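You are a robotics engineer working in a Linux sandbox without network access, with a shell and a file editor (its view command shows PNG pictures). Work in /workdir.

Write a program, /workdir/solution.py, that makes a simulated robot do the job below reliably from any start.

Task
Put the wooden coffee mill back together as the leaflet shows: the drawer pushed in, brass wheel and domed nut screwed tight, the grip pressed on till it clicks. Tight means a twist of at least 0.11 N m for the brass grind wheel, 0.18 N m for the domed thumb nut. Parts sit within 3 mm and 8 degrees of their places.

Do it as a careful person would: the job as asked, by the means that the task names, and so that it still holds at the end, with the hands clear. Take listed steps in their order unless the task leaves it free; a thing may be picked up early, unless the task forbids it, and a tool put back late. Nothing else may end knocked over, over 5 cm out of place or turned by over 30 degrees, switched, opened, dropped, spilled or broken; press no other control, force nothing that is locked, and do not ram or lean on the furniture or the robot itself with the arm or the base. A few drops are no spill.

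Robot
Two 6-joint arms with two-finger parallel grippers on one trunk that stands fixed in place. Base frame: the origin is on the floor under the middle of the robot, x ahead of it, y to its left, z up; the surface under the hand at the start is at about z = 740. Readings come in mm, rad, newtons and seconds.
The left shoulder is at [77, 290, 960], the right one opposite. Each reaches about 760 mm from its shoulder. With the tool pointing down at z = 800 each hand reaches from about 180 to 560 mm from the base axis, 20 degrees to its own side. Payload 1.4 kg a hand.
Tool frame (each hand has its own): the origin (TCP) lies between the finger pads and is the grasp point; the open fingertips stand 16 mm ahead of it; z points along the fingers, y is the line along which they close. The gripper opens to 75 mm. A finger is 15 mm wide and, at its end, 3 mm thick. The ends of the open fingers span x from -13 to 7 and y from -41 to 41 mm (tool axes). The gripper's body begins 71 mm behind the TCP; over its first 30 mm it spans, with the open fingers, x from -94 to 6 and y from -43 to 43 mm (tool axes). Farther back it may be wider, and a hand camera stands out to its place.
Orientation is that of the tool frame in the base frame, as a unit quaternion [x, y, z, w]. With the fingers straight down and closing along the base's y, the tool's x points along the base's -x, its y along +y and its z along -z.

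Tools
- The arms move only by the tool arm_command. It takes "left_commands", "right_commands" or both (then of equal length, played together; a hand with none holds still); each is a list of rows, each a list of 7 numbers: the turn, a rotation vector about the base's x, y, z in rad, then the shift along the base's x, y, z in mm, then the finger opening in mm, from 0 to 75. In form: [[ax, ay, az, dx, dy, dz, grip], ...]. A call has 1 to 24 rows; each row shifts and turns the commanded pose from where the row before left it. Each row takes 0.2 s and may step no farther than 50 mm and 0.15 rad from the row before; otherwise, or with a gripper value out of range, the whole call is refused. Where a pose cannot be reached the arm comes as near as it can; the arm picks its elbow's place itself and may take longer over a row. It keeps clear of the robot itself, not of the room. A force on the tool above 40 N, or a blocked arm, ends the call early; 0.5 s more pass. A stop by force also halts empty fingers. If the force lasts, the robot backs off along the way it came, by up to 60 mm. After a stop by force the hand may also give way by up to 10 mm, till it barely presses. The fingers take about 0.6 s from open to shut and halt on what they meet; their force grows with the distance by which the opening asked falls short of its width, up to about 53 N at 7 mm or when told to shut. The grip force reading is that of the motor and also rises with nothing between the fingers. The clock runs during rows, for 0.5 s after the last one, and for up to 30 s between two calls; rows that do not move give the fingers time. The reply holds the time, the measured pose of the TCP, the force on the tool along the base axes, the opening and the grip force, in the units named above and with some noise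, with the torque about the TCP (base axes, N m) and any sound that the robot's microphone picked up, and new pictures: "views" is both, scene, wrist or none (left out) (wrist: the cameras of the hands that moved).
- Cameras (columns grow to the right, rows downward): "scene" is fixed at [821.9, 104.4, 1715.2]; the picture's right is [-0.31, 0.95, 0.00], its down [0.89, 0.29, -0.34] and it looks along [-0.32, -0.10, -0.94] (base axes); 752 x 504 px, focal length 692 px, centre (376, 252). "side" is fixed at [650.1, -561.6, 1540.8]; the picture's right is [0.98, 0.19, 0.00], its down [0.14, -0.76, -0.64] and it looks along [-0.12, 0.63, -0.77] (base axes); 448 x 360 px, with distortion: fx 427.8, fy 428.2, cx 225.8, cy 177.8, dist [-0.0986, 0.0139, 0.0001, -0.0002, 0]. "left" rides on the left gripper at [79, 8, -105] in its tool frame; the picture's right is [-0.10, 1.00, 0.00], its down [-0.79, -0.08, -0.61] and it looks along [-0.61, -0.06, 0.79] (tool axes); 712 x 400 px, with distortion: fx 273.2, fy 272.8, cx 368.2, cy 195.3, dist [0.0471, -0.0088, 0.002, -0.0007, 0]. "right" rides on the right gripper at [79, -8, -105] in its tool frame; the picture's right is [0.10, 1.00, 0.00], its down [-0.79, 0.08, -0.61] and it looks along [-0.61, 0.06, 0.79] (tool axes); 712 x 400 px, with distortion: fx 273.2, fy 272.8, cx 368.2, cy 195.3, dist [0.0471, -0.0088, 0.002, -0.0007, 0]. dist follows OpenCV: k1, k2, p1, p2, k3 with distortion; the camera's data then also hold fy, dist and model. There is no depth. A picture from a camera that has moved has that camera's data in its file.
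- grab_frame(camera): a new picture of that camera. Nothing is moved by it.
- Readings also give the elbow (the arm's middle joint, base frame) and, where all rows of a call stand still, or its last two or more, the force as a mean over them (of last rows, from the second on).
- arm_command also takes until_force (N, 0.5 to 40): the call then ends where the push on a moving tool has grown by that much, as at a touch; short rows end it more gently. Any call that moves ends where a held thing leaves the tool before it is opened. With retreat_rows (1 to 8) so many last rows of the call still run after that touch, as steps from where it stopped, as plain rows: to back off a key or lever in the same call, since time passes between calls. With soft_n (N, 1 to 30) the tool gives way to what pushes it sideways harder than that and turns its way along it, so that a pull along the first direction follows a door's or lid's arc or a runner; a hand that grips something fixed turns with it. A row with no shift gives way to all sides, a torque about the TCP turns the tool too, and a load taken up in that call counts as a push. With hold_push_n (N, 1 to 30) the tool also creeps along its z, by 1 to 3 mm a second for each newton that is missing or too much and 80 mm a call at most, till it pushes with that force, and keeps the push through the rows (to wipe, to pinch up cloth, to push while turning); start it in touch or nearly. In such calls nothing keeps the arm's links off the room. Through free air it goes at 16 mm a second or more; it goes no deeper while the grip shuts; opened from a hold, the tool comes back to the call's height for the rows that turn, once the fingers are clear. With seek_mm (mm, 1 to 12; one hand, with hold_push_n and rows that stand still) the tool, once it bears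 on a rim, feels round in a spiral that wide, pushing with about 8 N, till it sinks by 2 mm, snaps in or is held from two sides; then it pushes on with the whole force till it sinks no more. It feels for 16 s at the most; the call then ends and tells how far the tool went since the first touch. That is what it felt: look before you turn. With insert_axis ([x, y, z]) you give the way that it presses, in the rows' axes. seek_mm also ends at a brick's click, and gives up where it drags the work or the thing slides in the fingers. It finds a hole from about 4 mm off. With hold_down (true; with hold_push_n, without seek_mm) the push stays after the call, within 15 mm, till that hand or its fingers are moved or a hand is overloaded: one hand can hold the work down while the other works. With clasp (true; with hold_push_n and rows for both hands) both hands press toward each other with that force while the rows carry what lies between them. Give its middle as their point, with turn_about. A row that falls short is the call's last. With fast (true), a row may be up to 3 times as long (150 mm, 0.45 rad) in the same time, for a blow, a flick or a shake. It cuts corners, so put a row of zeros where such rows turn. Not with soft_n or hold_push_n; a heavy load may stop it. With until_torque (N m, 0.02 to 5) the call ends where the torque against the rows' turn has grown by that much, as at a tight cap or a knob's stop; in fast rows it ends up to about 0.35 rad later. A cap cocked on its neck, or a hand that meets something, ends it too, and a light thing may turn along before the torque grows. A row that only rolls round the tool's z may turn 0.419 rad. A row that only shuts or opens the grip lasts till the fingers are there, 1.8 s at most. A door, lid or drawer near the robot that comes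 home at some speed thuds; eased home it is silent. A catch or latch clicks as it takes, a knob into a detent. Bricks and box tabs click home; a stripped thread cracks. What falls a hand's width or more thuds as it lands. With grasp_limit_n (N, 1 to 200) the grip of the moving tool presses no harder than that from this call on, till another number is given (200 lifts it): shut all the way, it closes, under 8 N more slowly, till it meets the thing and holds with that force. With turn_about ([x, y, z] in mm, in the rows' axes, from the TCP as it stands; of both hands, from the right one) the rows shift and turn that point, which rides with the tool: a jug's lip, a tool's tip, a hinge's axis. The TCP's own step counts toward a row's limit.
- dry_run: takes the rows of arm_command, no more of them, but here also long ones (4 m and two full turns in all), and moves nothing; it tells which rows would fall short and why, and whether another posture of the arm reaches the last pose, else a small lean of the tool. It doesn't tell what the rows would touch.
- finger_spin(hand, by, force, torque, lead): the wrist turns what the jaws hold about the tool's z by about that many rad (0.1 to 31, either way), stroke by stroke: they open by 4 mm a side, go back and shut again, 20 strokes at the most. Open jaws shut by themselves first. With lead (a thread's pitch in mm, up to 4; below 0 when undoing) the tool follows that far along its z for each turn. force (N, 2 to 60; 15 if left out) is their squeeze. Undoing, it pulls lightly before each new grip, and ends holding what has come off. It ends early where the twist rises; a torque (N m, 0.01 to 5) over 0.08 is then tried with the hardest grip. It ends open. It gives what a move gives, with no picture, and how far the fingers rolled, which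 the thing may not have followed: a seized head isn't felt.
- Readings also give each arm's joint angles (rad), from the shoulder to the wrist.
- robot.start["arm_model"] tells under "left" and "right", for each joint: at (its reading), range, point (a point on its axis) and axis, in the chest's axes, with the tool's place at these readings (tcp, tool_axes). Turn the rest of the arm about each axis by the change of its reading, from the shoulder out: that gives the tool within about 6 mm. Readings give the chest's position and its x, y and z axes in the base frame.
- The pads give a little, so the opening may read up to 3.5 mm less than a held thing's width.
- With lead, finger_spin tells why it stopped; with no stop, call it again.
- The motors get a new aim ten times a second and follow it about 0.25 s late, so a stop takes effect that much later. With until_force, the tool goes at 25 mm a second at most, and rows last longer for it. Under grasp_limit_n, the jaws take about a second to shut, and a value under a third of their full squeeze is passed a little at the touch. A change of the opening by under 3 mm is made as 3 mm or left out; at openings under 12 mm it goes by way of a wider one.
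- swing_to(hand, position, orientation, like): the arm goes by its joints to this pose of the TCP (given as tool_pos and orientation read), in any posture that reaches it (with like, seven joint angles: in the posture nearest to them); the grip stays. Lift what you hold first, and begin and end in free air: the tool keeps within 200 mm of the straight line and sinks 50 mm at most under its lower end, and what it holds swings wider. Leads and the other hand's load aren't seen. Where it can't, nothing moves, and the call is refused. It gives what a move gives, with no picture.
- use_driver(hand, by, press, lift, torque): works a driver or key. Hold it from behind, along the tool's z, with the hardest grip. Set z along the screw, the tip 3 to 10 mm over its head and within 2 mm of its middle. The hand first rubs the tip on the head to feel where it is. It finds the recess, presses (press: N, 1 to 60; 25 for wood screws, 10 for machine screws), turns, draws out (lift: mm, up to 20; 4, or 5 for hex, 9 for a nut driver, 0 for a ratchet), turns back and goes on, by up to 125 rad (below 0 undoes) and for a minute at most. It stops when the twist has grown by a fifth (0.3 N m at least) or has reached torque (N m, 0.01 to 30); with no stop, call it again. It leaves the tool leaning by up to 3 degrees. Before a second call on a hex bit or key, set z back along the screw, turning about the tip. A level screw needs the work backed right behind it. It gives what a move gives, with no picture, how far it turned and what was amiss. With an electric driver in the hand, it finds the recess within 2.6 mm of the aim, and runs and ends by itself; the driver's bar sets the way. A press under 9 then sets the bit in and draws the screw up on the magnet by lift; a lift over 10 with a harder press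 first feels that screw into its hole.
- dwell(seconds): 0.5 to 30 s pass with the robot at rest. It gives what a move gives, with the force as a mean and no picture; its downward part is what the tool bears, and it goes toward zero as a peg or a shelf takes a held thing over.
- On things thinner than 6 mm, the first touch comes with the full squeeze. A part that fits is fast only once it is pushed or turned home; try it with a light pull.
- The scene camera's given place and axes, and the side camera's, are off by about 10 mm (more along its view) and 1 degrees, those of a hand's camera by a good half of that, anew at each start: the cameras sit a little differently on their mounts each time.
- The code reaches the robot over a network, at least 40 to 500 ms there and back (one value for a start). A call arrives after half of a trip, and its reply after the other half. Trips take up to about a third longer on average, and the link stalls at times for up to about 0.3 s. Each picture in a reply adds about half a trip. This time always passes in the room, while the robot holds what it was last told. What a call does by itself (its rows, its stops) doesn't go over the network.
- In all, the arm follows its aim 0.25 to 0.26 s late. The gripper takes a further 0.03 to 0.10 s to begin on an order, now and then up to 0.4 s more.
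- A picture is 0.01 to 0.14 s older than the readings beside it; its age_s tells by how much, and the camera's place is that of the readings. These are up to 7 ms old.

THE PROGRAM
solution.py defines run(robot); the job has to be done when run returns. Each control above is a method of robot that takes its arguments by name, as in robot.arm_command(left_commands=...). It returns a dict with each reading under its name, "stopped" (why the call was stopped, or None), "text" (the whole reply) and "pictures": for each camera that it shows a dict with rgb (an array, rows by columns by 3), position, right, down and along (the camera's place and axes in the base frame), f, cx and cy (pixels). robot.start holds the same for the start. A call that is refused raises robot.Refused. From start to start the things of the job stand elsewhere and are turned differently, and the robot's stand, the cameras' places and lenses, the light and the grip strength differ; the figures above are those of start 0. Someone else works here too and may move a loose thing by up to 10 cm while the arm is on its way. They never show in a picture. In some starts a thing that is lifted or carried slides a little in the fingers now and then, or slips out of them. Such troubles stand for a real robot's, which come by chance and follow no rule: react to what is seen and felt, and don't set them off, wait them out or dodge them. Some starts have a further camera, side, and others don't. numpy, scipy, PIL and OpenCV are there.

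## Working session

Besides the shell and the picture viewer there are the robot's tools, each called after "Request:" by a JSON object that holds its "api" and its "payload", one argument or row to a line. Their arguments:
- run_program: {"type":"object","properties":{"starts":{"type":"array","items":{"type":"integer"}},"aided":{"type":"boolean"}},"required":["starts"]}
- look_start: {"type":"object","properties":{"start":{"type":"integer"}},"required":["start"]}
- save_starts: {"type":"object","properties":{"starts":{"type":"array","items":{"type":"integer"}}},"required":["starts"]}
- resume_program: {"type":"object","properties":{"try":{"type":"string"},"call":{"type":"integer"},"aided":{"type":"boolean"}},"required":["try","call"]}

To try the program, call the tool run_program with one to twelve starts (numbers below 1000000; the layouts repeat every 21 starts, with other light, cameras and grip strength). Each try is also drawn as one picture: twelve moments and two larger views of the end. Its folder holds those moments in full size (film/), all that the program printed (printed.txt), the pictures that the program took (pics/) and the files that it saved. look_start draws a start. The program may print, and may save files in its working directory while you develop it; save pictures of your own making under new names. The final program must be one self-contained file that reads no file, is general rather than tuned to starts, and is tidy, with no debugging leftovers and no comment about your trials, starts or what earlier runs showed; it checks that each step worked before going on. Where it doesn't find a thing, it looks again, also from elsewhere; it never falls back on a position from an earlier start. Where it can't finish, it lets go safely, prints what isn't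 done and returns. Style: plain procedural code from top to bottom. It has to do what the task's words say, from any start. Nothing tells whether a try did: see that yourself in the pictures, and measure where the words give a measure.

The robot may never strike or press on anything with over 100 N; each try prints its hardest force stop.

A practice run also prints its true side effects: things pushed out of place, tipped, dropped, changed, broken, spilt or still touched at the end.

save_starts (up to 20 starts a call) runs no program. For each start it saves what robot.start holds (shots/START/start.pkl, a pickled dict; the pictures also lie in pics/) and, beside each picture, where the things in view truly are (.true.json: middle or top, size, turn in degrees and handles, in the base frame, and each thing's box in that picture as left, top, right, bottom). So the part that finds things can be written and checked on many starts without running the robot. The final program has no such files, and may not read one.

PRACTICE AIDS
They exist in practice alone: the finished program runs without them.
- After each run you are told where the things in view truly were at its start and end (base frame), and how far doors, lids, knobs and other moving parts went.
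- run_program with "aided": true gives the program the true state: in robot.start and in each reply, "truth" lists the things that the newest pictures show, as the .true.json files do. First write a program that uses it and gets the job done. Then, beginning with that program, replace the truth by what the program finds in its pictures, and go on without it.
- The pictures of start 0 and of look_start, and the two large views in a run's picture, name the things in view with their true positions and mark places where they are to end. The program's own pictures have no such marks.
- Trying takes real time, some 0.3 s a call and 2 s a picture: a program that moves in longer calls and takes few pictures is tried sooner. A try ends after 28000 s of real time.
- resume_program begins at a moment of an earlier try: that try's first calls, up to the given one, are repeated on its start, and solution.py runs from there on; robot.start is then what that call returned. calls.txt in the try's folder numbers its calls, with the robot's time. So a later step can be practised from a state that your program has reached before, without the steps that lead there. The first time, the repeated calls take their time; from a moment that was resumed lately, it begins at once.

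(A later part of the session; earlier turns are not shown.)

```bash
cd /workdir/dev; cat p/A_job.py p/5_motion.py
```

```text
# ---------------------------------------------------------------- the job

def bring_mill_to(goal):
    if not mill_is_at(goal):
        shift_mill(goal)


def fit_drawer(first):
    """Makes room before the slot, puts the drawer in, pushes it home and brings the mill back near its first pose."""
    if DRAWER not in WORLD:
        raise Trouble("the drawer is not found")
    if DRAWER not in MOUNTED:
        stand_up(DRAWER)
    for limit in (2.2, 3.0):
        if DRAWER not in MOUNTED or drawn_out() > FLUSH:
            goal, needed, in_the_way = plan_drawer()
            for name in in_the_way:
                move_aside(name, needed)
            bring_mill_to(goal)
            if DRAWER not in MOUNTED:
                insert_drawer()
            push_drawer_home()
            park("right")
        bring_mill_to(plan_rest(first))
        measure_drawer(look("scene"), 5)
        if drawn_out() < limit:
            return
    raise Trouble("the drawer slides out again")


def fit_part(name):
    """Sets a part on the mill, and screws or presses it home if it is of that kind."""
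    if name == GRIP and PIN not in MOUNTED:
        WORLD[PIN] = WORLD[CRANK] @ upright(THROW)
        MOUNTED.append(PIN)
    if name in MOUNTED or name not in WORLD:
        look_at_seat(name)
    else:
        stand_up(name)
        _, hand, tool, turn = grasp_for_seat(name)
        take(hand, name, tool, WIDTH[name])
        turn += CRANK_LEAD * (name == CRANK)
        set_on(hand, name, turn)
        if name in TWIST:
            start_thread(hand)
        leave_on(hand, name, turn)
    if name in TWIST:
        screw_down(name)
    if name == GRIP:
        press_grip()
    if height_of(name) > HOME[name] + CAUGHT:
        raise Trouble(f"the {name} has not gone down to its place")


def withdraw():
    """Puts back or lets go of whatever is held, and parks both arms."""
    for hand in sorted(SIDE, key=lambda hand: bool(ARM[hand]["load"])):
        if ARM[hand]["load"] and ARM[hand]["load"][0] not in MOUNTED:
            name = ARM[hand]["load"][0]
            if name != DRAWER and off_axis(name) < 25:
                lift_off(hand, name, 20)
            put_down(hand, ARM[hand]["origin"])
        elif ARM[hand]["opening"] == 0 and gap_of(hand) > 3:
            let_go(hand, 35 * UP)
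        park(hand)
    for hand in SIDE:
        anchor(hand)


def attempt(step, *args):
    """Does a step of the job, and tries it again from a fresh look if it goes wrong."""
    for left in range(5, -1, -1):
        try:
            withdraw()
            if step is not survey:
                review()
            return step(*args)
        except Exception as trouble:
            if not left:
                raise
            print(f"Trying again, as {trouble}.")


def run(robot):
    to_do = list(PARTS)
    try:
        begin(robot)
        attempt(survey)
        first = WORLD[MILL]
        for name in PARTS:
            if name == DRAWER:
                attempt(fit_drawer, first)
            else:
                attempt(fit_part, name)
            to_do.remove(name)
    except Exception as trouble:
        print(f"Stopped, as {trouble}. Not done: {', '.join(to_do)}.")
    for _ in range(3):
        try:
            return withdraw()
        except Exception as trouble:
            print(f"The hands are not clear yet, as {trouble}.")
# ---------------------------------------------------------------- keeping clear

def hand_balls(gap, load=None):
    """Balls (x, y, z, radius) in the tool's axes that cover the fingers and what they hold."""
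    sections = ((-8, 1.2, 14), (-14, 2, 7), (-19, 2.6, -1), (-24, 3.5, -11), (-29, 5.5, -23), (-36, 8.5, -38), (-48, 11.5, -55))
    balls = [(x, side * (gap / 2 + thick), z, thick + 0.5)
             for side in (1, -1) for back, thick, z in sections for x in np.linspace(back, 6 - thick, 4)]
    if load is not None:
        name, hold = load
        points = SHAPES[name]["points"]
        points = points[np.unique(points // (EXTENT[name] / 4) @ [1, 99, 9999], return_index=True)[1]]
        balls += [(*point, 0.0) for point in apply(hold, points)]
    return np.array(balls)


def arm_balls(hand, links, balls):
    """Centres and radii of these balls on the tool, and of further ones that cover the arm, for each row of joints."""
    tool, (root, knee, bend, cuff, palm, under) = chain(hand, links)
    body = ([(x, 0, -72, 10) for x in (-20, -36, -52)] + [(x, y, -86, 17) for x in (-9, -44, -79) for y in (-31, 0, 31)]
            + [(-44, 0, z, 33) for z in (-110, -135, -160, -180)])
    camera = ([(x, 6 * SIDE[hand], -124, 9) for x in (0, 20, 40, 60)] + [(83, 8 * SIDE[hand], -123, 14)]
              + [(x, y + 8 * SIDE[hand], z, 2) for x, z in ((99.5, -123), (87.5, -108)) for y in (-9, 9)])
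    balls, tool = np.r_[balls, body, camera], tool @ ARM[hand]["fingers"]
    upper, fore = np.linspace(0.35, 1, 13)[:, None], np.linspace(0.15, 1, 11)[:, None]
    centres = np.concatenate([balls[:, :3] @ np.swapaxes(tool[:, :3, :3], 1, 2) + tool[:, None, :3, 3],
                              root[:, None] + upper * (knee - root)[:, None], bend[:, None] + fore * (cuff - bend)[:, None],
                              np.stack([(5 * root + knee) / 6, knee, cuff, palm - 55 * under, cuff - 45 * under], 1)], 1)
    return apply(ARM[hand]["base"], centres), np.r_[balls[:, 3], np.full(13, 30.5), np.full(11, 29), 40, 45, 42, 38, 30]


def solids_of(name, pose):
    return [(pose @ local, half, rounding) for local, half, rounding in SOLIDS[name]]


def solids_but(*names):
    """The solids of all things but these, and of the places that are not this job's."""
    return KEEP_OUT + [solid for name, pose in WORLD.items() if name not in names for solid in solids_of(name, pose)]


def distance_to(solids, points):
    """How far each point lies outside of the nearest solid."""
    nearest = np.full(points.shape[:-1], np.inf)
    for pose, half, rounding in solids:
        x, y, z = np.moveaxis(abs((points - pose[:3, 3]) @ pose[:3, :3]) - half + [rounding, rounding, 0], -1, 0)
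        flat = np.hypot(np.maximum(x, 0), np.maximum(y, 0)) + np.minimum(np.maximum(x, y), 0) - rounding
        nearest = np.minimum(nearest, np.hypot(np.maximum(flat, 0), np.maximum(z, 0)) + np.minimum(np.maximum(flat, z), 0))
    return nearest


def clearance(hand, links, balls, solids, both=True):
    """The least distance from the arm to the solids, the table and the other arm, for each row of joints.

    The fingers and their load may come down to the table.
    """
    centres, radii = arm_balls(hand, links, balls)
    room = np.minimum(distance_to(solids, centres), centres[..., 2] - TABLE + 8 * (np.arange(len(radii)) < len(balls))) - radii
    if both:
        other = OTHER[hand]
        others, other_radii = arm_balls(other, link_joints(other, tool_now(other))[None], hand_balls(gap_of(other))[1::4])
        apart = cdist(centres.reshape(-1, 3), others[0]) - other_radii
        room = np.minimum(room, apart.min(1).reshape(room.shape) - radii - 6)
    return room.min(1)


def room_for(hand, tools, balls, solids, both=True):
    """The clearance at true tool poses, of any array shape; -100 where the arm does not reach."""
    links = link_joints(hand, tools.reshape(-1, 4, 4))
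    left = range_left(hand, links)
    room, within = np.full(len(links), -100.0), np.where(left > 0)[0]
    for part in np.array_split(within, len(within) // 400 + 1):
        if len(part):
            room[part] = np.minimum(clearance(hand, links[part], balls, solids, both), 4 + 200 * left[part])
    return room.reshape(tools.shape[:-2])


def route(hand, goal, margin, gap):
    """Corners of a way in joint space from where the arm is to the goal's joints."""
    arm = ARM[hand]
    balls, solids = hand_balls(gap, arm["load"]), solids_but(*(arm["load"] or ())[:1])
    start = link_joints(hand, tool_now(hand))
    ends = np.array([start, goal])
    end_room = np.minimum(clearance(hand, ends, balls, solids), margin) - 1

    def passable(a, b):
        links = a + (b - a) * np.linspace(1, 0, int(abs(b - a).max() / 0.025) + 2)[:, None]
        needed = np.minimum((end_room + 50 * abs(links[:, None] - ends).max(2)).min(1), margin)
        return all((clearance(hand, links[part], balls, solids) >= needed[part]).all() for part in (slice(0, None, 9), slice(None)))

    trees, way = ([[start]], [[goal]]), [start, goal] if passable(start, goal) else None
    for turn in range(3000):
        if way:
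            break
        near, far = trees[turn % 2], trees[1 - turn % 2]
        wander = RANDOM.uniform(0.2, 1) ** 2 * (0.3 + turn / 600)
        corner = near[RANDOM.integers(len(near))][-1] + wander * RANDOM.normal([0, -0.6, 0, 0, 0, 0], [0.5, 1, 1, 1, 0.6, 0.6])
        branch = min(near, key=lambda path: abs(path[-1] - corner).sum())
        if range_left(hand, corner) > 0 and chain(hand, corner)[0][2, 3] < 1200 and passable(branch[-1], corner):
            near.append(branch + [corner])
            for other in sorted(far, key=lambda path: abs(path[-1] - corner).sum())[:2]:
                if not way and passable(corner, other[-1]):
                    way = (near[-1] + other[::-1])[::1 - 2 * (turn % 2)]
    if not way:
        raise Trouble(f"the {hand} arm finds no free way")
    corners = way[:1]
    while len(way) > 1:
        way = way[next(k for k in range(len(way) - 1, 0, -1) if k == 1 or passable(way[0], way[k])):]
        corners.append(way[0])
    for k, share in ((k, share) for share in (0.6, 0.4, 0.4, 0.2, 0.2) for k in range(1, len(corners) - 1)):
        pulled = corners[k] + share * ((corners[k - 1] + corners[k + 1]) / 2 - corners[k])
        if passable(corners[k - 1], pulled) and passable(corners[k + 1], pulled):
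            corners[k] = pulled
    return corners


# ---------------------------------------------------------------- moving

def read_pose(hand):
    reading = LINK["reading"]
    return pose_of(Rotation.from_quat(reading[hand + "_orientation"]).as_matrix(), reading[hand + "_tool_pos"])


def posture(hand):
    """The motors' angles, and by how much they trail their aim."""
    joints = unchain(hand, read_pose(hand))
    return joints, unchain(hand, ARM[hand]["aim"]) - joints


def tool_now(hand):
    return true_tool(hand, *posture(hand))


def gap_of(hand):
    return float(np.clip(LINK["reading"][hand + "_finger_gap"], 0, 75))


def send(hand, aims, opening=None, rest=1, **options):
    """Sets the fingers, plays a row of commanded poses and rests for some rows; returns why it was stopped, if it was."""
    arm, steps = ARM[hand], []
    if opening is not None:
        arm["opening"], steps = float(np.clip(opening, 0, 75)), [np.zeros(6)]
    for aim in aims:
        # The robot takes shifts in tenths of a millimetre.
        steps.append(np.rint(step_between(arm["aim"], aim) * ROW_GRAIN) / ROW_GRAIN)
        arm["aim"] = nudged(arm["aim"], steps[-1])
    # A stretched arm goes on swinging for a while.
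    rest += 5 * (unchain(hand, arm["aim"])[2] < 0.85)
    rows = np.array([[*step[3:], *step[:3], arm["opening"]] for step in steps + [np.zeros(6)] * rest])
    for part in np.array_split(rows, -(-len(rows) // 24)):
        try:
            LINK["reading"] = LINK["robot"].arm_command(**{hand + "_commands": part.tolist()}, **options)
        except LINK["robot"].Refused as refusal:
            arm["aim"] = read_pose(hand)
            raise Trouble(f"a move of the {hand} arm was refused ({refusal})") from refusal
        LINK["heard"] += str(LINK["reading"].get("heard", ""))
        stopped = LINK["reading"]["stopped"] or next((key for key in LINK["reading"] if "out of reach" in key), None)
        if stopped:
            # A stop of one arm leaves both aiming at where they are.
            for side in SIDE if LINK["reading"]["stopped"] else [hand]:
                ARM[side]["aim"] = read_pose(side)
            break
    if arm["load"]:
        name, hold = arm["load"]
        WORLD[name] = tool_now(hand) @ hold
        if gap_of(hand) < arm["held"] - 4:
            arm["load"] = None
            forget(name)
            raise Trouble(f"the {name} slipped out of the fingers")
    return stopped


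def paced(hand, aims, pace):
    """Picks poses along a fine row of joint angles: they ease in and out, and no step is much longer than pace (mm)."""
    poses = chain(hand, np.clip(aims, JOINT_LOW, JOINT_HIGH))[0]
    steps = step_between(poses[:-1], poses[1:])
    turns = np.maximum(np.linalg.norm(steps[:, 3:], axis=1), abs(np.diff(aims, axis=0)).max(1))
    length = np.r_[0, np.cumsum(np.maximum(np.linalg.norm(steps[:, :3], axis=1) / pace, turns / min(0.11, 0.02 * pace)) + 1e-9)]
    count = int(np.ceil(length[-1] + min(2.5, 2 * length[-1])))
    speed = np.minimum(np.minimum(np.arange(1, count + 1), np.arange(count, 0, -1)), 3)
    at = np.interp(np.cumsum(speed) / speed.sum() * length[-1], length, np.arange(len(poses)))
    index = np.minimum(at.astype(int), len(steps) - 1)
    return nudged(poses[index], steps[index] * (at - index)[:, None])


def between(start, end, count=12):
    return nudged(start, np.linspace(0, 1, count)[:, None] * step_between(start, end))


def aims_for(hand, tools, push=None):
    """The motors' angles for true poses, led by what it takes to bear the load and to push (N, N m) at the tool."""
    arm = ARM[hand]
    motors = motor_joints(hand, link_joints(hand, tools))
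    wrench = np.r_[0, 0, WEIGHT.get(arm["load"][0], 0) if arm["load"] else 0, 0, 0, 0] + (0 if push is None else push)
    return motors + (jacobian(hand, motors) @ wrench[..., None])[..., 0] / STIFFNESS


def follow(hand, tools, pace=20.0, push=None, **options):
    """Moves through a fine row of true poses, which begins where the tool is."""
    aims = aims_for(hand, tools, push)
    aims += FRICTION * np.clip(np.gradient(aims, axis=0) * len(aims) / (2 * FRICTION), -1, 1)
    aims += np.linspace(1, 0, len(aims))[:, None] * (unchain(hand, ARM[hand]["aim"]) - aims[0])
    return send(hand, paced(hand, aims, pace), **options)


def glide(hand, tool, pace=15.0, **options):
    return follow(hand, between(tool_now(hand), tool), pace, **options)


def travel(hand, tool, pace=32.0, margin=14.0, **options):
    """Goes to a true pose by a free way."""
    corners = route(hand, link_joints(hand, tool), margin, options.get("opening", gap_of(hand)))
    for a, b in zip(corners, corners[1:]):
        if follow(hand, ARM[hand]["base"] @ chain(hand, np.linspace(a, b, 40))[0] @ ARM[hand]["fingers"], pace, **options):
            raise Trouble(f"the {hand} arm was stopped on its way")


def settle(hand, tool, flat=0.6, high=1.0, tries=8):
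    """Leads the motors till the soft arm rests at a true pose; returns whether it got there."""
    gain, last = np.ones(6), np.zeros(6)
    for tried in range(tries + 1):
        now = tool_now(hand)
        miss = step_between(now, tool)
        if np.hypot(*miss[:2]) < flat and abs(miss[2]) < high and np.linalg.norm(miss[3:]) < 0.8 * DEGREE:
            return True
        if tried < tries:
            aim = unchain(hand, ARM[hand]["aim"])
            change = link_joints(hand, tool) - link_joints(hand, now)
            lead = aim - aims_for(hand, now)
            loose = np.clip(FRICTION - lead * np.sign(change), 0, 2 * FRICTION) * np.clip(change / (0.5 * FRICTION), -1, 1)
            gain, last = np.where(change * last < 0, 0.65 * gain, np.minimum(1.2 * gain, 1)), change
            send(hand, paced(hand, np.linspace(aim, aim + gain * (change + 0.7 * loose), 6), 15))
    return False


def park(hand):
    rest = tool_pose([390, 400 * SIDE[hand], 1020], 0, 20 * DEGREE)
    if np.linalg.norm(step_between(tool_now(hand), rest)[:3]) > 30:
        travel(hand, rest)


def anchor(hand):
    """Rows are steps from the robot's own aim, which may stray from the noted one: in free air, this makes the two alike."""
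    aim = ARM[hand]["aim"]
    try:
        LINK["reading"] = LINK["robot"].swing_to(hand=hand, position=aim[:3, 3].tolist(), like=LINK["reading"][hand + "_joint angles"],
                                                 orientation=Rotation.from_matrix(aim[:3, :3]).as_quat().tolist())
    except LINK["robot"].Refused as refusal:
        print(f"The {hand} arm keeps its aim ({refusal}).")


def watching(hand, eyes, target, pitches, turns=0.0):
    """Tool poses that put the hand's camera at these places, facing a target."""
    sight = target - eyes
    tools = tool_pose(np.zeros(3), np.arctan2(sight[:, 1], sight[:, 0]) + turns, pitches)
    return shifted(tools, eyes - tools[:, :3, :3] @ eye_of(hand)[:3, 3])


def watch(hand, target, depth, across, slope=17 * DEGREE):
    """Brings the hand's camera to look at a point and at what is within some depth under it, about square to a heading."""
    bearings, slopes = RANDOM.uniform(-np.pi, np.pi, 5000), RANDOM.uniform(5 * DEGREE, slope + 23 * DEGREE, 5000)
    distances = 190 + 200 * RANDOM.random(5000) ** 2
    sights = distances[:, None] * (np.sin(slopes)[:, None] * UP - np.cos(slopes)[:, None] * level(bearings))
    tools = watching(hand, target + sights, target, np.pi / 2 - slopes - RANDOM.uniform(18, 40, 5000) * DEGREE)
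    room = room_for(hand, tools, hand_balls(75), solids_but())
    hidden = distance_to(solids_but(), target + sights[:, None] * np.linspace(0.25, 0.7, 8)[:, None]).min(1) < 3
    lowest = np.linalg.inv(tools @ eye_of(hand)) @ np.r_[target - depth * UP, 1]
    merit = (np.minimum(room, 45) - 1000 * (room < 20) - 100 * hidden - 60 * np.cos(bearings - across) ** 2 - 0.1 * distances
             - 0.2 * np.maximum(distances - 270, 0) - 30 * abs(slopes - slope) - 8 * (link_joints(hand, tools)[:, 4:] ** 2).sum(1)
             + 200 * np.minimum(lowest[:, 1] / lowest[:, 2] + 0.5, 0))
    if merit.max() < -500:
        raise Trouble(f"the {hand} hand finds no place to watch from")
    travel(hand, tools[merit.argmax()], opening=75, rest=2)
```

```bash
cd /workdir/dev; cat p/7_find.py p/8_survey.py
```

```text
# ---------------------------------------------------------------- finding things

# Per thing, in logarithms of its colour over the table's: how bright it is, its red over green and its green over blue.
COLOUR = {MILL: (-1.12, 0.04, -0.03), DRAWER: (-0.58, 0.28, 0.35), CONE: (-0.44, 0, 0), BURR: (-1.33, 0, 0), SLEEVE: (0, 0, 0),
          HOPPER: (-1.4, -0.53, 0.07), WHEEL: (-0.5, 0.23, 0.95), LOCK: (-0.65, 0.9, 0.05), CRANK: (-1.22, 0.02, -0.05),
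          NUT: (-0.34, 0, -0.03), GRIP: (-0.23, 0.2, 0.34)}
LEAST_MERIT = 0.15
EASIEST_FIRST = [HOPPER, DRAWER, BURR, CRANK, WHEEL, LOCK, GRIP, CONE, NUT, SLEEVE]


def table_spots(step):
    spots = grid(420, step) + [580, 0, TABLE]
    return spots[abs(spots[:, 0] - 580) < 290]


def likeness_map(view, name, mask):
    """Per pixel, how well the picture has a thing's colour."""
    spots = grid(200, 10) + [600, 0, TABLE]
    colours, clear = (next(sampled(view, image, spots, np.zeros((1, 3))))[0] for image in (view["image"], mask))
    ratio = np.log((view["image"] + np.float32(6)) / (np.median(colours[clear > 0] if clear.any() else colours, axis=0) + 6))
    tint = ratio @ [[1 / 3, 1, 0], [1 / 3, -1, 1], [1 / 3, 0, -1]]
    spread = np.r_[0.45, 0.09 + 0.35 * np.abs(COLOUR[name][1:])]
    return (np.exp(-0.5 * (((tint - COLOUR[name]) / spread) ** 2).sum(2)) * mask).astype(np.float32)


def turns_of(name, pose):
    """The turns about the vertical in which to look for a thing. The mill faces away from the robot, as the leaflet does."""
    if name == MILL:
        return yaw_of(WORLD.get(MILL, upright(np.zeros(3), np.pi / 2))) + np.arange(-44, 46, 4) * DEGREE
    if spins_freely(name, pose):
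        return np.zeros(1)
    return np.arange(0, 360, 6 if name in (DRAWER, CRANK) else 12) * DEGREE


def sightings(view, name, down=-UP, count=4):
    """Poses on the table at which a picture shows something like a thing with some side down, and how well it does; the best first."""
    mask = view["free"].copy()
    for other, pose in WORLD.items():
        if other != name and (name != MILL or other not in MOUNTED):
            blot(mask, view, apply(pose, SHAPES[other]["points"][::3]), 1)
    likeness, surface = likeness_map(view, name, mask), surface_of(name)
    rest = shifted(resting(name, upright(-middle_of(name)), down), -TABLE * UP)
    spots = table_spots(4 if name == MILL else 2.5)
    near = sampled(view, cv2.GaussianBlur(likeness, (0, 0), 4), apply(rest, middle_of(name))[None], spots)
    spots = spots[np.concatenate(list(near))[:, 0] > (0.3 if name == MILL else 0.12)]
    view = {**view, "slope": slope_map(view, mask), "free": np.ones_like(mask), "fingers": {}}
    tiles = np.rint(spots[:, :2] / 140) @ [1, 99]
    scores, yaws = np.zeros(len(spots)), np.zeros(len(spots))
    for tile in np.unique(tiles):
        inside = np.where(tiles == tile)[0]
        centre = spots[inside].mean(0)
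        for yaw in turns_of(name, rest):
            pose, shifts = upright(centre, yaw) @ rest, spots[inside] - centre
            edges, length = edge_score(view, name, pose, shifts, {})
            colour = np.concatenate([part.mean(1) for part in sampled(view, likeness, apply(pose, surface), shifts)])
            score = edges / (length + 5) * np.sqrt(colour)
            yaws[inside[score > scores[inside]]] = yaw
            scores[inside] = np.maximum(scores[inside], score)
    found = []
    while len(found) < count and scores.max(initial=0) > 0:
        best = scores.argmax()
        found.append((scores[best], upright(spots[best], yaws[best]) @ rest))
        scores[np.linalg.norm(spots - spots[best], axis=1) < 22] = 0
    return found


def find_leaflet(view):
    """The leaflet stands between the robot and the work, and faces the work."""
    shifts = grid(120, 4)
    return best_place([view], LEAFLET, upright([275, 0, TABLE], np.arange(66, 115, 2) * DEGREE), shifts[abs(shifts[:, 0]) < 55])[0]


def checked(name, pose, views, span=4):
    """Makes a sighting exact in some pictures; returns how much of the outline lies on edges, and the pose."""
    ways = [pose] if spins_freely(name, pose) or name == MILL else [pose, swung(pose, apply(pose, middle_of(name)), np.pi)]
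    pose, _ = best_place(views, name, ways, grid(span, 1.5))
    poses, quality, _ = fit(views, {name: pose}, {name: STANDING}, (4, 3, 2, 1.5, 1.2, 1))
    share, length = quality[name]
    return share * length / (length + 10), best_turn(views[:3], SPOKES, poses[name], 90) if name == HOPPER else poses[name]


def candidates(name, overviews, closeups, downs=(-UP,), span=4):
    """Where a thing may be: its sightings in some pictures, checked in further ones. Each has a merit, a share of edges and a pose."""
    found = []
    for score, pose, view in sorted(((*seen, view) for view in overviews for down in downs for seen in sightings(view, name, down)),
                                    key=lambda seen: -seen[0])[:12]:
        if score > LEAST_MERIT:
            others = sorted((other for other in closeups if other is not view),
                            key=lambda other: -len(seen_edges(other, name, pose, WORLD)))
            share, pose = checked(name, pose, [view] + others[:8], span)
            found.append((score * share, share, pose))
    return sorted((choice for choice in found if choice[0] > LEAST_MERIT), key=lambda choice: -choice[0])


def examine(name, pose):
    """Looks closely, from two sides, whether a part lies about where it was sighted and on which side; returns whether it does."""
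    middle, views = apply(pose, middle_of(name)), []
    hand, WORLD[name] = "left" if middle[1] > 0 else "right", pose
    for across in (45 * DEGREE, -45 * DEGREE):
        watch(hand, middle, 0, across, 45 * DEGREE)
        views.append(look(hand))
    park(hand)
    del WORLD[name]
    choices = [checked(name, pose, views)] + [choice[1:] for choice in candidates(name, views, views, downs_of(name))[:3]]
    share, pose = max(choices, key=lambda choice: choice[0])
    if share > GOOD_SHARE:
        WORLD[name] = pose
    return name in WORLD


def overlook(hand):
    """Pictures of the table from above, from several places."""
    views = []
    for x, y, heading in ((470, 330, -40), (470, 260, 0), (400, 120, 0), (420, 170, -70)):
        tool = tool_pose([x, y * SIDE[hand], 1010], heading * SIDE[hand] * DEGREE, 24 * DEGREE)
        if room_for(hand, tool, hand_balls(75), solids_but()) > 20:
            travel(hand, tool, opening=75, rest=2)
            views.append(look(hand))
    park(hand)
    return views


def review():
    """With both arms parked, looks whether the things are still where they were, and finds those that are not."""
    scene = look("scene")
    WORLD[SPINDLE] = WORLD[MILL]
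    lost = [name for name in EASIEST_FIRST if name not in WORLD]
    for name in [MILL] + loose_things():
        note_pose(name, resting(name, WORLD[name]))
        poses, quality, _ = fit([scene], {name: WORLD[name]}, {name: STANDING * [0.3, 0.3, 1, 1, 1, 0.3]}, (3, 2, 1.5, 1.2))
        if quality[name][0] > GOOD_SHARE:
            note_pose(name, poses[name])
        elif quality[name][1] > 15:
            lost.append(name)
            if name != MILL:
                forget(name)
    closeups = [view for hand in SIDE for view in overlook(hand)] if lost else []
    if MILL in lost:
        for _, _, pose in candidates(MILL, [scene], closeups)[:1]:
            note_pose(MILL, pose)
    for name in (name for name in EASIEST_FIRST if name in lost):
        places = [pose for overviews in ([scene], closeups)
                  for _, _, pose in candidates(name, overviews, closeups, downs_of(name))[:2]]
        if not any(examine(name, pose) for pose in places):
            print(f"The {name} is not seen on the table.")


# ---------------------------------------------------------------- getting to know the room

def begin(robot):
    """Takes the first readings, and eases the wrists off the ends of their range."""
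    LINK.update(robot=robot, reading=robot.start, heard="")
    for hand in SIDE:
        ARM[hand] = {"mount": np.linalg.inv(read_pose(hand)) @ camera_pose(robot.start["pictures"][hand]),
                     "errors": USUAL_ERRORS, "base": base_of(hand, USUAL_ERRORS), "fingers": np.eye(4),
                     "aim": read_pose(hand), "opening": 75.0, "load": None, "held": 0.0}
    for hand in SIDE:
        glide(hand, tool_pose(tool_now(hand)[:3, 3] + [30, 0, 35], 0, 20 * DEGREE), 25)


def sight_mill():
    """Finds the leaflet and the mill roughly: with the scene camera or, failing that, from the hands."""
    WORLD.clear()
    WORLD[LEAFLET] = find_leaflet(look("scene"))
    for camera in ("scene", *SIDE):
        views = overlook(camera) if camera in SIDE else [look(camera)]
        score, pose = max((seen for view in views for seen in sightings(view, MILL)), key=lambda seen: seen[0], default=(0, None))
        if score > LEAST_MERIT:
            WORLD[MILL] = pose
            return
    raise Trouble("the mill is not seen")


def calibration_views(hand, count=17):
    """Pictures of the work from postures that are as unlike as can be."""
    target = WORLD[MILL][:3, 3] + 70 * UP
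    eyes = RANDOM.uniform([370, 30, 830], [660, 340, 1060], (2500, 3)) * [1, SIDE[hand], 1]
    sight = target - eyes
    pitches = np.arctan2(np.hypot(*sight.T[:2]), -sight[:, 2]) + RANDOM.uniform(-38, -10, len(eyes)) * DEGREE
    tools = watching(hand, eyes, target, pitches, RANDOM.uniform(-0.45, 0.45, len(eyes)))
    tools = (tools @ upright(np.zeros(3), RANDOM.uniform(-0.25, 0.25, len(eyes))))[abs(pitches - 0.45) < 0.53]
    tools = tools[room_for(hand, tools, hand_balls(75), solids_but()) > 32]
    links = link_joints(hand, tools) * [1.5, 1, 1, 1, 1, 0.7]
    chosen = [0]
    while len(chosen) < count:
        chosen.append(int(cdist(links, links[chosen]).min(1).argmax()))
    views, last = [], chosen[0]
    while chosen:
        last = chosen.pop(int(cdist(links[[last]], links[chosen]).argmin()))
        travel(hand, tools[last], margin=24, opening=(75, 45, 20)[len(views) % 3], rest=2)
        views.append(look(hand))
    park(hand)
    return views


def find_fingers(hand, views):
    """Finds where the fingers stand before the hand's camera."""
    fingers, camera = np.eye(4), mount_of(hand, ARM[hand]["errors"])
    trust = 1 / np.r_[1.5, 1.5, 1.5, np.full(3, 0.3 * DEGREE)] ** 2
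    for reach in (6, 4, 3, 2, 1.5, 1.5):
        system, pull = np.diag(trust), -trust * step_between(np.eye(4), fingers)
        for view in views:
            view = {**view, "pose": camera}
            places = {side: np.linalg.inv(camera) @ pose for side, pose in finger_poses(fingers, view["gap"]).items()}
            for side, place in places.items():
                shape = {**FINGERS[side], "sharp": FINGERS[side]["sharp"] & False}
                index = outline(view, shape, place, [apply(places[-side], FINGERS[-side]["triangles"])])
                index = index[shape["points"][index, 2] > -35]
                if len(index) > 4:
                    points, offset, rate, weight = edge_rows(view, shape, camera @ place, index, reach)
                    rows = np.c_[rate, np.cross(points, rate)]
                    system += rows.T @ (rows * weight[:, None]) / len(views)
                    pull += rows.T @ (weight * offset) / len(views)
        fingers = nudged(fingers, np.linalg.solve(system, pull))
    ARM[hand]["fingers"] = fingers


def calibrate_arms():
    """Calibrates both arms while the things' places are known only roughly; returns the pictures taken."""
    rough = [box(320, 450, TABLE, TABLE + 30, (610, 0)), post(95, TABLE, TABLE + 85, WORLD[MILL][:2, 3]),
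             post(25, TABLE, TABLE + 195, WORLD[MILL][:2, 3])]
    KEEP_OUT.extend(rough)
    try:
        views = [view for hand in SIDE for view in calibration_views(hand)]
    finally:
        del KEEP_OUT[-len(rough):]
    calibrate(views)
    for hand in SIDE:
        find_fingers(hand, [view for view in views if view["camera"] == hand])
    return [placed_view({**view, "slack": POSE_SLACK / 4}, view["pose"]) for view in views]


def level_on_mill(views):
    """Finds the mill in the hands' pictures and sets the room's frame level with its foot; returns the views in that frame."""
    turned = WORLD[MILL] @ upright(np.zeros(3), np.arange(-1, 2) * 3 * DEGREE)
    mill, _ = best_place(views[::4], MILL, turned, grid(54, 3, np.arange(-12, 13, 4)))
    mill = fit(views[::2], {MILL: mill}, {MILL: np.r_[5, 5, 5, np.full(3, 2 * DEGREE)]}, (8, 6, 4, 3, 2, 2))[0][MILL]
    poses, quality, _ = fit(views, {MILL: mill}, {MILL: np.r_[5, 5, 5, np.full(3, 2 * DEGREE)]}, (3, 2, 1.5, 1.2))
    if quality[MILL][0] < FAIR_SHARE:
        raise Trouble("the hand cameras do not find the mill")
    WORLD[MILL] = upright([*poses[MILL][:2, 3], TABLE], yaw_of(poses[MILL]))
    change = WORLD[MILL] @ np.linalg.inv(poses[MILL])
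    for hand in SIDE:
        ARM[hand]["base"] = change @ ARM[hand]["base"]
    return [placed_view(view, change @ view["pose"]) for view in views]


def register(scene, views):
    """Finds from the known things where the scene camera truly is; returns its view from there."""
    poses, _, cameras = fit([scene] + views, dict(WORLD), dict.fromkeys(WORLD, STANDING), (8, 6, 4, 3, 2, 2, 1.5, 1.2))
    WORLD.update(poses)
    LINK["scene"] = cameras[0]
    return placed_view(scene, cameras[0])


def find_all(views, scene):
    """Finds the leaflet and the parts, the large ones first."""
    seen, _ = best_place([scene], MILL, [WORLD[MILL]], grid(60, 1.5))
    scene = placed_view(scene, shifted(scene["pose"], WORLD[MILL][:3, 3] - seen[:3, 3]))
    leaflet, _ = best_place(views[::2], LEAFLET, find_leaflet(scene) @ upright(np.zeros(3), np.arange(-3, 4) * DEGREE), grid(24, 1.5))
    WORLD[LEAFLET] = fit(views, {LEAFLET: leaflet}, {LEAFLET: STANDING}, (4, 3, 2, 1.5, 1.2))[0][LEAFLET]
    for names, slack in ((EASIEST_FIRST[:4], 12), (EASIEST_FIRST[4:], 4)):
        scene = register(scene, views[::2])
        for name in names:
            for _, share, pose in candidates(name, [{**scene, "slack": SCENE_SLACK * slack / 60}], views, span=slack)[:1]:
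                if share > GOOD_SHARE:
                    WORLD[name] = pose
    register(scene, views)


def survey():
    """Gets to know the arms, the cameras and the things on the table."""
    sight_mill()
    views = level_on_mill(calibrate_arms())
    find_all(views, look("scene"))
    WORLD[SPINDLE] = WORLD[MILL]
    MOUNTED.append(SPINDLE)
```

```bash
cd /workdir/dev; cat h.py e22.py; cat fake.py; cat lay4.py
```

```text
# ================= DEV HARNESS
import pickle,glob,os,time,sys,traceback
np.set_printoptions(precision=1,suppress=True,linewidth=190)
NAMES={'table mill box':MILL,'grounds tray':DRAWER,'cone burr':CONE,'ring burr':BURR,'white sleeve':SLEEVE,'green hopper':HOPPER,'brass grind wheel':WHEEL,'red lock ring':LOCK,'black crank':CRANK,'domed thumb nut':NUT,'wooden crank grip':GRIP,'leaflet':LEAFLET}
ORIGIN={CRANK:[-38,0,0],DRAWER:[0,-23.6,0]}
DEV={'truth':{},'calls':0,'verbose':False,'n':0}
def force_on(hand):
    reading = LINK["reading"]
    return np.array(reading.get(hand + "_mean force", reading[hand + "_force"]), float)


def note_truth(r):
    t=r.get('truth')
    if t:
        for x in (t['things'] if isinstance(t,dict) else t):
            if x['name'] in NAMES and not (x['name']=='leaflet' and x['centre'][1]<-400): DEV['truth'][NAMES[x['name']]]=x
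def true_world():
    return {n:upright([*t['centre'][:2],t['foot_top_z'][0]],np.radians(t['yaw']))@upright(ORIGIN.get(n,[0,0,0])) for n,t in DEV['truth'].items()}
class Proxy:
    def __init__(s,r): s.r=r; s.start=r.start; s.Refused=r.Refused; note_truth(r.start)
    def __getattr__(s,k):
        def f(**kw):
            DEV['calls']+=1; r=getattr(s.r,k)(**kw); note_truth(r)
            if r.get('stopped') and 'torque grew' not in r['stopped']: print('   [%d] STOP'%DEV['calls'],str(r['stopped'])[:140]); log('STOP',r['stopped'])
            ex={k:v for k,v in r.items() if k not in('pictures','text','truth','stopped','time_s','taken','stops so far','chest position','chest axes') and not k.startswith(('left_','right_')) and 'joints allow' not in k and 'stopped in' not in k and 'hardest press' not in k}
            if k=='arm_command':
                h='left' if 'left_commands' in kw else 'right'; old=LINK['reading']; LINK['reading']=r; T=tool_now(h); d=step_between(ARM[h]['aim'],read_pose(h)); LINK['reading']=old
                print(DEV['calls'],sys._getframe(2).f_code.co_name,sys._getframe(3).f_code.co_name,h[0],len(kw[h+'_commands']),'t',r['time_s'],T[:3,3],tdesc(T),'lag',d[:3],'%.1f'%np.degrees(np.linalg.norm(d[3:])),'F',np.array(r[h+'_force']),'gap',r[h+'_finger_gap'],r[h+'_grasp_force'],file=TRACE)
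            if ex: log('EXTRA',str(ex)[:400])
            return r
        return f
def slim(v): return {k:x for k,x in v.items() if k not in('image','slope')}
def fat(v): v['image']=cv2.GaussianBlur(v['rgb'],(0,0),0.6); return v
def checkpoint(name,**more):
    LINK['reading']=r=LINK['robot'].dwell(seconds=0.5)
    pickle.dump(dict(ARM=ARM,WORLD=WORLD,MOUNTED=MOUNTED,LINK={k:v for k,v in LINK.items() if k not in('robot','reading')},reading={k:v for k,v in r.items() if k!='pictures'},DEV=DEV,name=name,more=more),open(f'ck_{name}.pkl','wb'))
    log('CK',name,'call',DEV['calls'],'t',r['time_s'],'cpu %.0f'%time.process_time())
def restore(robot):
    if robot.start['time_s']==0: return None
    best=None
    for f in glob.glob('/workdir/runs/*/ck_*.pkl'):
        c=pickle.load(open(f,'rb')); r=c['reading']
        d=abs(r['time_s']-robot.start['time_s'])+sum(abs(np.subtract(r[h+'_tool_pos'],robot.start[h+'_tool_pos'])).sum() for h in SIDE)
        if best is None or d<best[0]: best=d,c,f
    d,c,f=best; log('restored',f,'diff %.2f'%d); LINK['heard']=''; ARM.update(c['ARM']); WORLD.update(c['WORLD']); LINK.update(c['LINK']); DEV.update(c['DEV']); LINK.update(robot=robot,reading=robot.start); WORLD.setdefault(SPINDLE,WORLD[MILL]); MOUNTED[:]=c.get('MOUNTED',[SPINDLE]); [ARM[h].setdefault('held',0) for h in SIDE]; return c['name']
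def overlay(v,poses=None,g=0.7):
    poses=poses or WORLD; im=(255*(v['rgb'][...,::-1]/255.)**g).astype(np.uint8); im=cv2.resize(im,None,fx=2,fy=2,interpolation=cv2.INTER_CUBIC); inv=np.linalg.inv(v['pose'])
    for n,P in poses.items():
        i=seen_edges(v,n,P,{**WORLD,**poses})
        for p in to_pixels(v,apply(inv@P,SHAPES[n]['points'][i]))*2+.5: cv2.circle(im,(int(p[0]*8),int(p[1]*8)),7,(255,0,255),-1,cv2.LINE_AA,3)
    return im
def shot(tag,*views):
    for v in views: DEV['n']+=1; cv2.imwrite(f"ov_{DEV['n']:03d}_{tag}_{v['camera']}.jpg",overlay(v))
def rep(hand,tag=''):
    T=tool_now(hand); r=LINK['reading']; d=step_between(ARM[hand]['aim'],read_pose(hand))
    print(' ',tag,hand[0],'p',T[:3,3],'lag',d[:3],np.degrees(d[3:]),'F',force_on(hand),'T',np.round(np.array(r[hand+'_torque'])*100),'gap',r[hand+'_finger_gap'],r[hand+'_grasp_force'])
def compare(names=None):
    T=true_world(); G=WORLD[MILL]@np.linalg.inv(T[MILL])
    for n in names or WORLD:
        if n in T and n in WORLD: print('   %-12s'%n,WORLD[n][:3,3],'err',WORLD[n][:3,3]-T[n][:3,3],'yaw %.1f/%.0f'%(np.degrees(yaw_of(WORLD[n])),DEV['truth'][n]['yaw']),'lean %.1f/%s'%(np.degrees(lean_of(WORLD[n])),DEV['truth'][n]['tilt']))
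def jrep(h,tag=''):
    j,l=posture(h); r=LINK['reading']
    print(tag,'p',tool_now(h)[:3,3],'jlag',np.degrees(l),'F',force_on(h),'T',np.round(np.array(r[h+'_torque'])*100),'gap',r[h+'_finger_gap'],r[h+'_grasp_force'])
def tr(name,tag=''):
    r=LINK['robot'].grab_frame(camera='scene'); T=true_world(); t=DEV['truth'][name]
    print('   TRUE',tag,name.split()[-1],apply(np.linalg.inv(T[MILL]),T[name][:3,3]),t['yaw'],t['tilt'],'| mill',T[MILL][:2,3],DEV['truth'][MILL]['yaw'],DEV['truth'][MILL]['tilt'],'| est',apply(np.linalg.inv(WORLD[MILL]),WORLD[name][:3,3]))
def wrench(hand):
    j,l=posture(hand); J=jacobian(hand,j); w=np.linalg.solve(J,l*STIFFNESS)
    return 'lag %s T %s F %s'%(np.round(np.degrees(l)*10),np.round(np.array(LINK['reading'][hand+'_torque'])*100),force_on(hand))
LOG=open('log.txt','a',buffering=1); TRACE=open('trace.txt','a',buffering=1)
_print=print
def log(*a): _print('[%d]'%DEV['calls'],*a,file=LOG)
def print(*a,**k):
    _print(*a,**k)
    if 'file' not in k: log('PRINT',*a)
    if 'file' not in k and sys.exc_info()[1] and not isinstance(sys.exc_info()[1],Trouble): log(traceback.format_exc()); _print('CRASH',traceback.format_exc()[-400:])
def wrap(fname,after=None,before=None):
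    f=globals()[fname]
    def g(*a,**k):
        if before: before(*a,**k)
        r=f(*a,**k)
        if after: after(r,*a,**k)
        return r
    globals()[fname]=g
def tstr(name):
    if not DEV.get('aided'): return ''
    LINK['robot'].grab_frame(camera='scene'); T=true_world()
    if name not in T: return ''
    t=DEV['truth'][name]; m=DEV['truth'][MILL]
    return 'TRUE %s %s yaw %s tilt %s | mill %s %s %s'%(name,apply(np.linalg.inv(T[MILL]),T[name][:3,3]),t['yaw']-m['yaw'],t['tilt'],T[MILL][:2,3],m['yaw'],m['tilt'])
def tabs(name):
    if not DEV.get('aided'): return ''
    LINK['robot'].grab_frame(camera='scene'); t=DEV['truth'][name]; return 'TRUE %s tilt %s yaw %s'%(t['centre'],t['tilt'],t['yaw'])
def rel(name): return '%s yaw %.1f lean %.1f'%(apply(np.linalg.inv(WORLD[MILL]),WORLD[name][:3,3]),np.degrees(wrapped(yaw_of(WORLD[name])-yaw_of(WORLD[MILL]))),np.degrees(lean_of(WORLD[name])))
def tdesc(tool): return 'hd %.0f p %.0f'%(np.degrees(heading_of(tool)),np.degrees(np.arctan2(-tool[2,0],-tool[2,2])))+(' jaw %.0f'%np.degrees(np.arcsin(tool[2,1])) if abs(tool[2,1])>.1 else '')
def _fit(r,views,poses,*a,**k):
    if sys._getframe(2).f_code.co_name=='likeliest': return
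    out=''
    for n in poses:
        d=step_between(poses[n],r[0][n]); out+=' %s %.2f/%d d%s %.1f'%(n,*r[1][n],d[:3],np.degrees(np.linalg.norm(d[3:])))
    log('   fit',len(views),out)
    if len(views)<4 and sys._getframe(2).f_code.co_name!='review':
        pickle.dump(dict(views=[slim(v) for v in views],WORLD=WORLD,poses=poses,result=r,by=sys._getframe(3).f_code.co_name,ARM=ARM,MOUNTED=MOUNTED),open('fit_%03d_%s.pkl'%(DEV['calls'],list(poses)[0].split()[-1]),'wb'))
        for v,c in zip(views,r[2]):
            DEV['n']+=1; cv2.imwrite('ov_%03d_c%d_%s_%s.jpg'%(DEV['n'],DEV['calls'],list(poses)[0].split()[-1],v['camera']),overlay({**v,'pose':c},r[0]),[1,70])
def instrument():
    wrap('fit',_fit)
    wrap('likeliest',lambda r,v,n,*a:log('   likeliest',n,step_between(DEV['was'],WORLD[n])[:3]),lambda v,n,*a:DEV.__setitem__('was',WORLD[n]))
    wrap('take',lambda r,h,n,t,*a:log('took',n,'gap',gap_of(h)),lambda h,n,t,*a:log('take',n,h,tdesc(t),WORLD[n][:3,3],'lean %.0f'%np.degrees(lean_of(WORLD[n])),'cpu %.0f'%time.process_time()))
    wrap('shut_on',None,lambda h,n,w:log('  shut at',(np.linalg.inv(tool_now(h))@WORLD[n])[:3,3]) if n not in TWIST or height_of(n)<50 else 0)
    wrap('settle',lambda r,h,t,*a:r or log('  unsettled',step_between(t,tool_now(h))[:3]))
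    wrap('shift_mill',lambda r,g:log('shifted',step_between(g,WORLD[MILL])[:2],'%.1f'%np.degrees(step_between(g,WORLD[MILL])[5]),tstr(MILL)),lambda g:log('shift',step_between(WORLD[MILL],g)[:2],'%.0f'%np.degrees(step_between(WORLD[MILL],g)[5])))
    wrap('put_down',lambda r,h,p:log('put down',p[:3,3]))
    wrap('inspect_drawer',lambda r:log('  drawer',rel(DRAWER),tstr(DRAWER)))
    wrap('push_drawer_home',lambda r:log('home',rel(DRAWER),tstr(DRAWER)))
    wrap('inspect_hold',lambda r,h:log('  hold',rel(ARM[h]['load'][0]),'tip',(WORLD[SPINDLE]-WORLD[MILL])[:2,3]))
    wrap('lower',lambda r,h,n,t:log('  lower',r,rel(n),tstr(n)))
    wrap('measure_drawer',lambda r,v,f:log('drawer out %.1f'%drawn_out(),v['camera'],tstr(DRAWER)))
    wrap('find_seated',lambda r,v,n,*a:log('seated',n,'%.1f'%(height_of(n)-HOME[n]),rel(n),tstr(n)))
    wrap('feel_in',lambda r,h,n,t,rad:log('  feel',rad,rel(n)))
    wrap('widest_stroke',lambda r,n:log('  strokes',r[0],np.degrees(r[1:])))
    wrap('twist',lambda r,h,n:log('  twist',r,tstr(n) if r else '',tstr(CRANK) if r and n==NUT else ''))
    wrap('press_grip',lambda r:log('pressed',tstr(GRIP),tstr(CRANK)))
    wrap('grasp_for_seat',lambda r,n:DEV.__setitem__('ease',r[0]))
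    wrap('withdraw',None,lambda:log('withdraw',repr(sys.exc_info()[1])))
    wrap('overlook',None,lambda h:log('overlook'))
    wrap('candidates',lambda r,n,o,*a,**k:log('cands',n,len(o),*['| %.2f %.2f %s %.0f'%(m,s,apply(P,middle_of(n))[:2].round(),np.degrees(lean_of(P))) for m,s,P in r[:4]]))
    wrap('examine',lambda r,n,P:log('examined',n,r,'%s %.0f'%(apply(WORLD[n],middle_of(n)),np.degrees(lean_of(WORLD[n]))) if r else '',tabs(n)))
    wrap('plan_regrasp',lambda r,n:log('no regrasp',n) if not r else log('regrasp',n,r[0],tdesc(r[1]),'w',r[2],'to',apply(r[3],middle_of(n)),'lean %.0f'%np.degrees(lean_of(r[3])),tdesc(r[3]@np.linalg.inv(WORLD[n])@r[1]),'cpu %.0f'%time.process_time()))
    wrap('plan_fetch',lambda r,n:log('no fetch',n) if not r else log('fetch',n,r[0],tdesc(r[1]),'to',r[3][:3,3],'cpu %.0f'%time.process_time()))
    wrap('set_on',None,lambda h,n,t:log('  ease %.0f'%DEV['ease']))
real_run=run
def run(robot):
    robot=Proxy(robot); done=restore(robot); DEV['aided']=bool(DEV['truth']); instrument()
    if done is None: begin(robot)
    def cal():
        attempt(survey); LINK['first']=WORLD[MILL]
        if DEV['aided']:
            LINK['robot'].grab_frame(camera='scene'); T=true_world(); G=WORLD[MILL]@np.linalg.inv(T[MILL])
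            log('survey errors',np.array([np.linalg.norm((WORLD[n]-G@T[n])[:2,3]) if n in WORLD and n in T else -1 for n in PARTS]))
    steps=[('drawer',lambda:fit_drawer(LINK['first']),())]+[(n.replace(' ','_'),fit_part,(n,)) for n in PARTS[1:]]
    names=[s[0] for s in steps]; name='cal'
    try:
        if done is None: cal(); checkpoint('cal')
        for name,f,a in steps[names.index(done)+1 if done in names else 0:]:
            attempt(f,*a); checkpoint(name)
        withdraw(); print('DONE',DEV['calls'])
    except Exception: print('FAILED in',name,DEV['calls'],traceback.format_exc()[-300:])
    import resource; log('rss',resource.getrusage(0).ru_maxrss//1000,'cpu',time.process_time())
from lay import *
class Fake:
    def __init__(s,i):
        s.start=kin0.load(i); s.aim={h:pose_of(Rotation.from_quat(s.start[h+'_orientation']).as_matrix(),s.start[h+'_tool_pos']) for h in SIDE}; s.gap={h:75. for h in SIDE}; s.t=0; s.calls=0; s.bad=0
    def reading(s):
        r={'stopped':None,'time_s':s.t}
        for h in SIDE:
            T=shifted(s.aim[h],[0,0,-10]); r[h+'_tool_pos']=T[:3,3]; r[h+'_orientation']=Rotation.from_matrix(T[:3,:3]).as_quat(); r[h+'_finger_gap']=s.gap[h]; r[h+'_force']=[0,0,0]; r[h+'_torque']=[0,0,0]
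        return r
    def arm_command(s,**k):
        s.calls+=1
        for h in SIDE:
            for row in k.get(h+'_commands',[]):
                assert np.linalg.norm(row[:3])<=.15 and np.linalg.norm(row[3:6])<=50,row
                s.aim[h]=nudged(s.aim[h],np.r_[row[3:6],row[:3]]); s.gap[h]=row[6]; s.t+=.2; q=unchain(h,s.aim[h])
                if (q<[-1.5,-1.6,.26,-1.57,-1.57,-2.09]).any() or (q>[1.5,2.1,3.1,1.57,1.57,2.09]).any(): s.bad+=1; print('  limit',h,q)
        s.t+=.5; return s.reading()
    def dwell(s,seconds): return s.reading()
def fake(i):
    setup(i); r=Fake(i); begin(r); return r
from lay import *
for i in range(20):
    T=kin0.truth(i)
    print(i,' '.join('%s(%d,%d,%d)'%({'table mill box':'MILL','grounds tray':'tray','cone burr':'cone','ring burr':'ring','white sleeve':'slv','green hopper':'hop','brass grind wheel':'whl','red lock ring':'lock','black crank':'crk','domed thumb nut':'nut','wooden crank grip':'grp','leaflet':'lf'}[n],*T[n]['centre'][:2],T[n]['yaw']) for n in NAMES if n in T))
```

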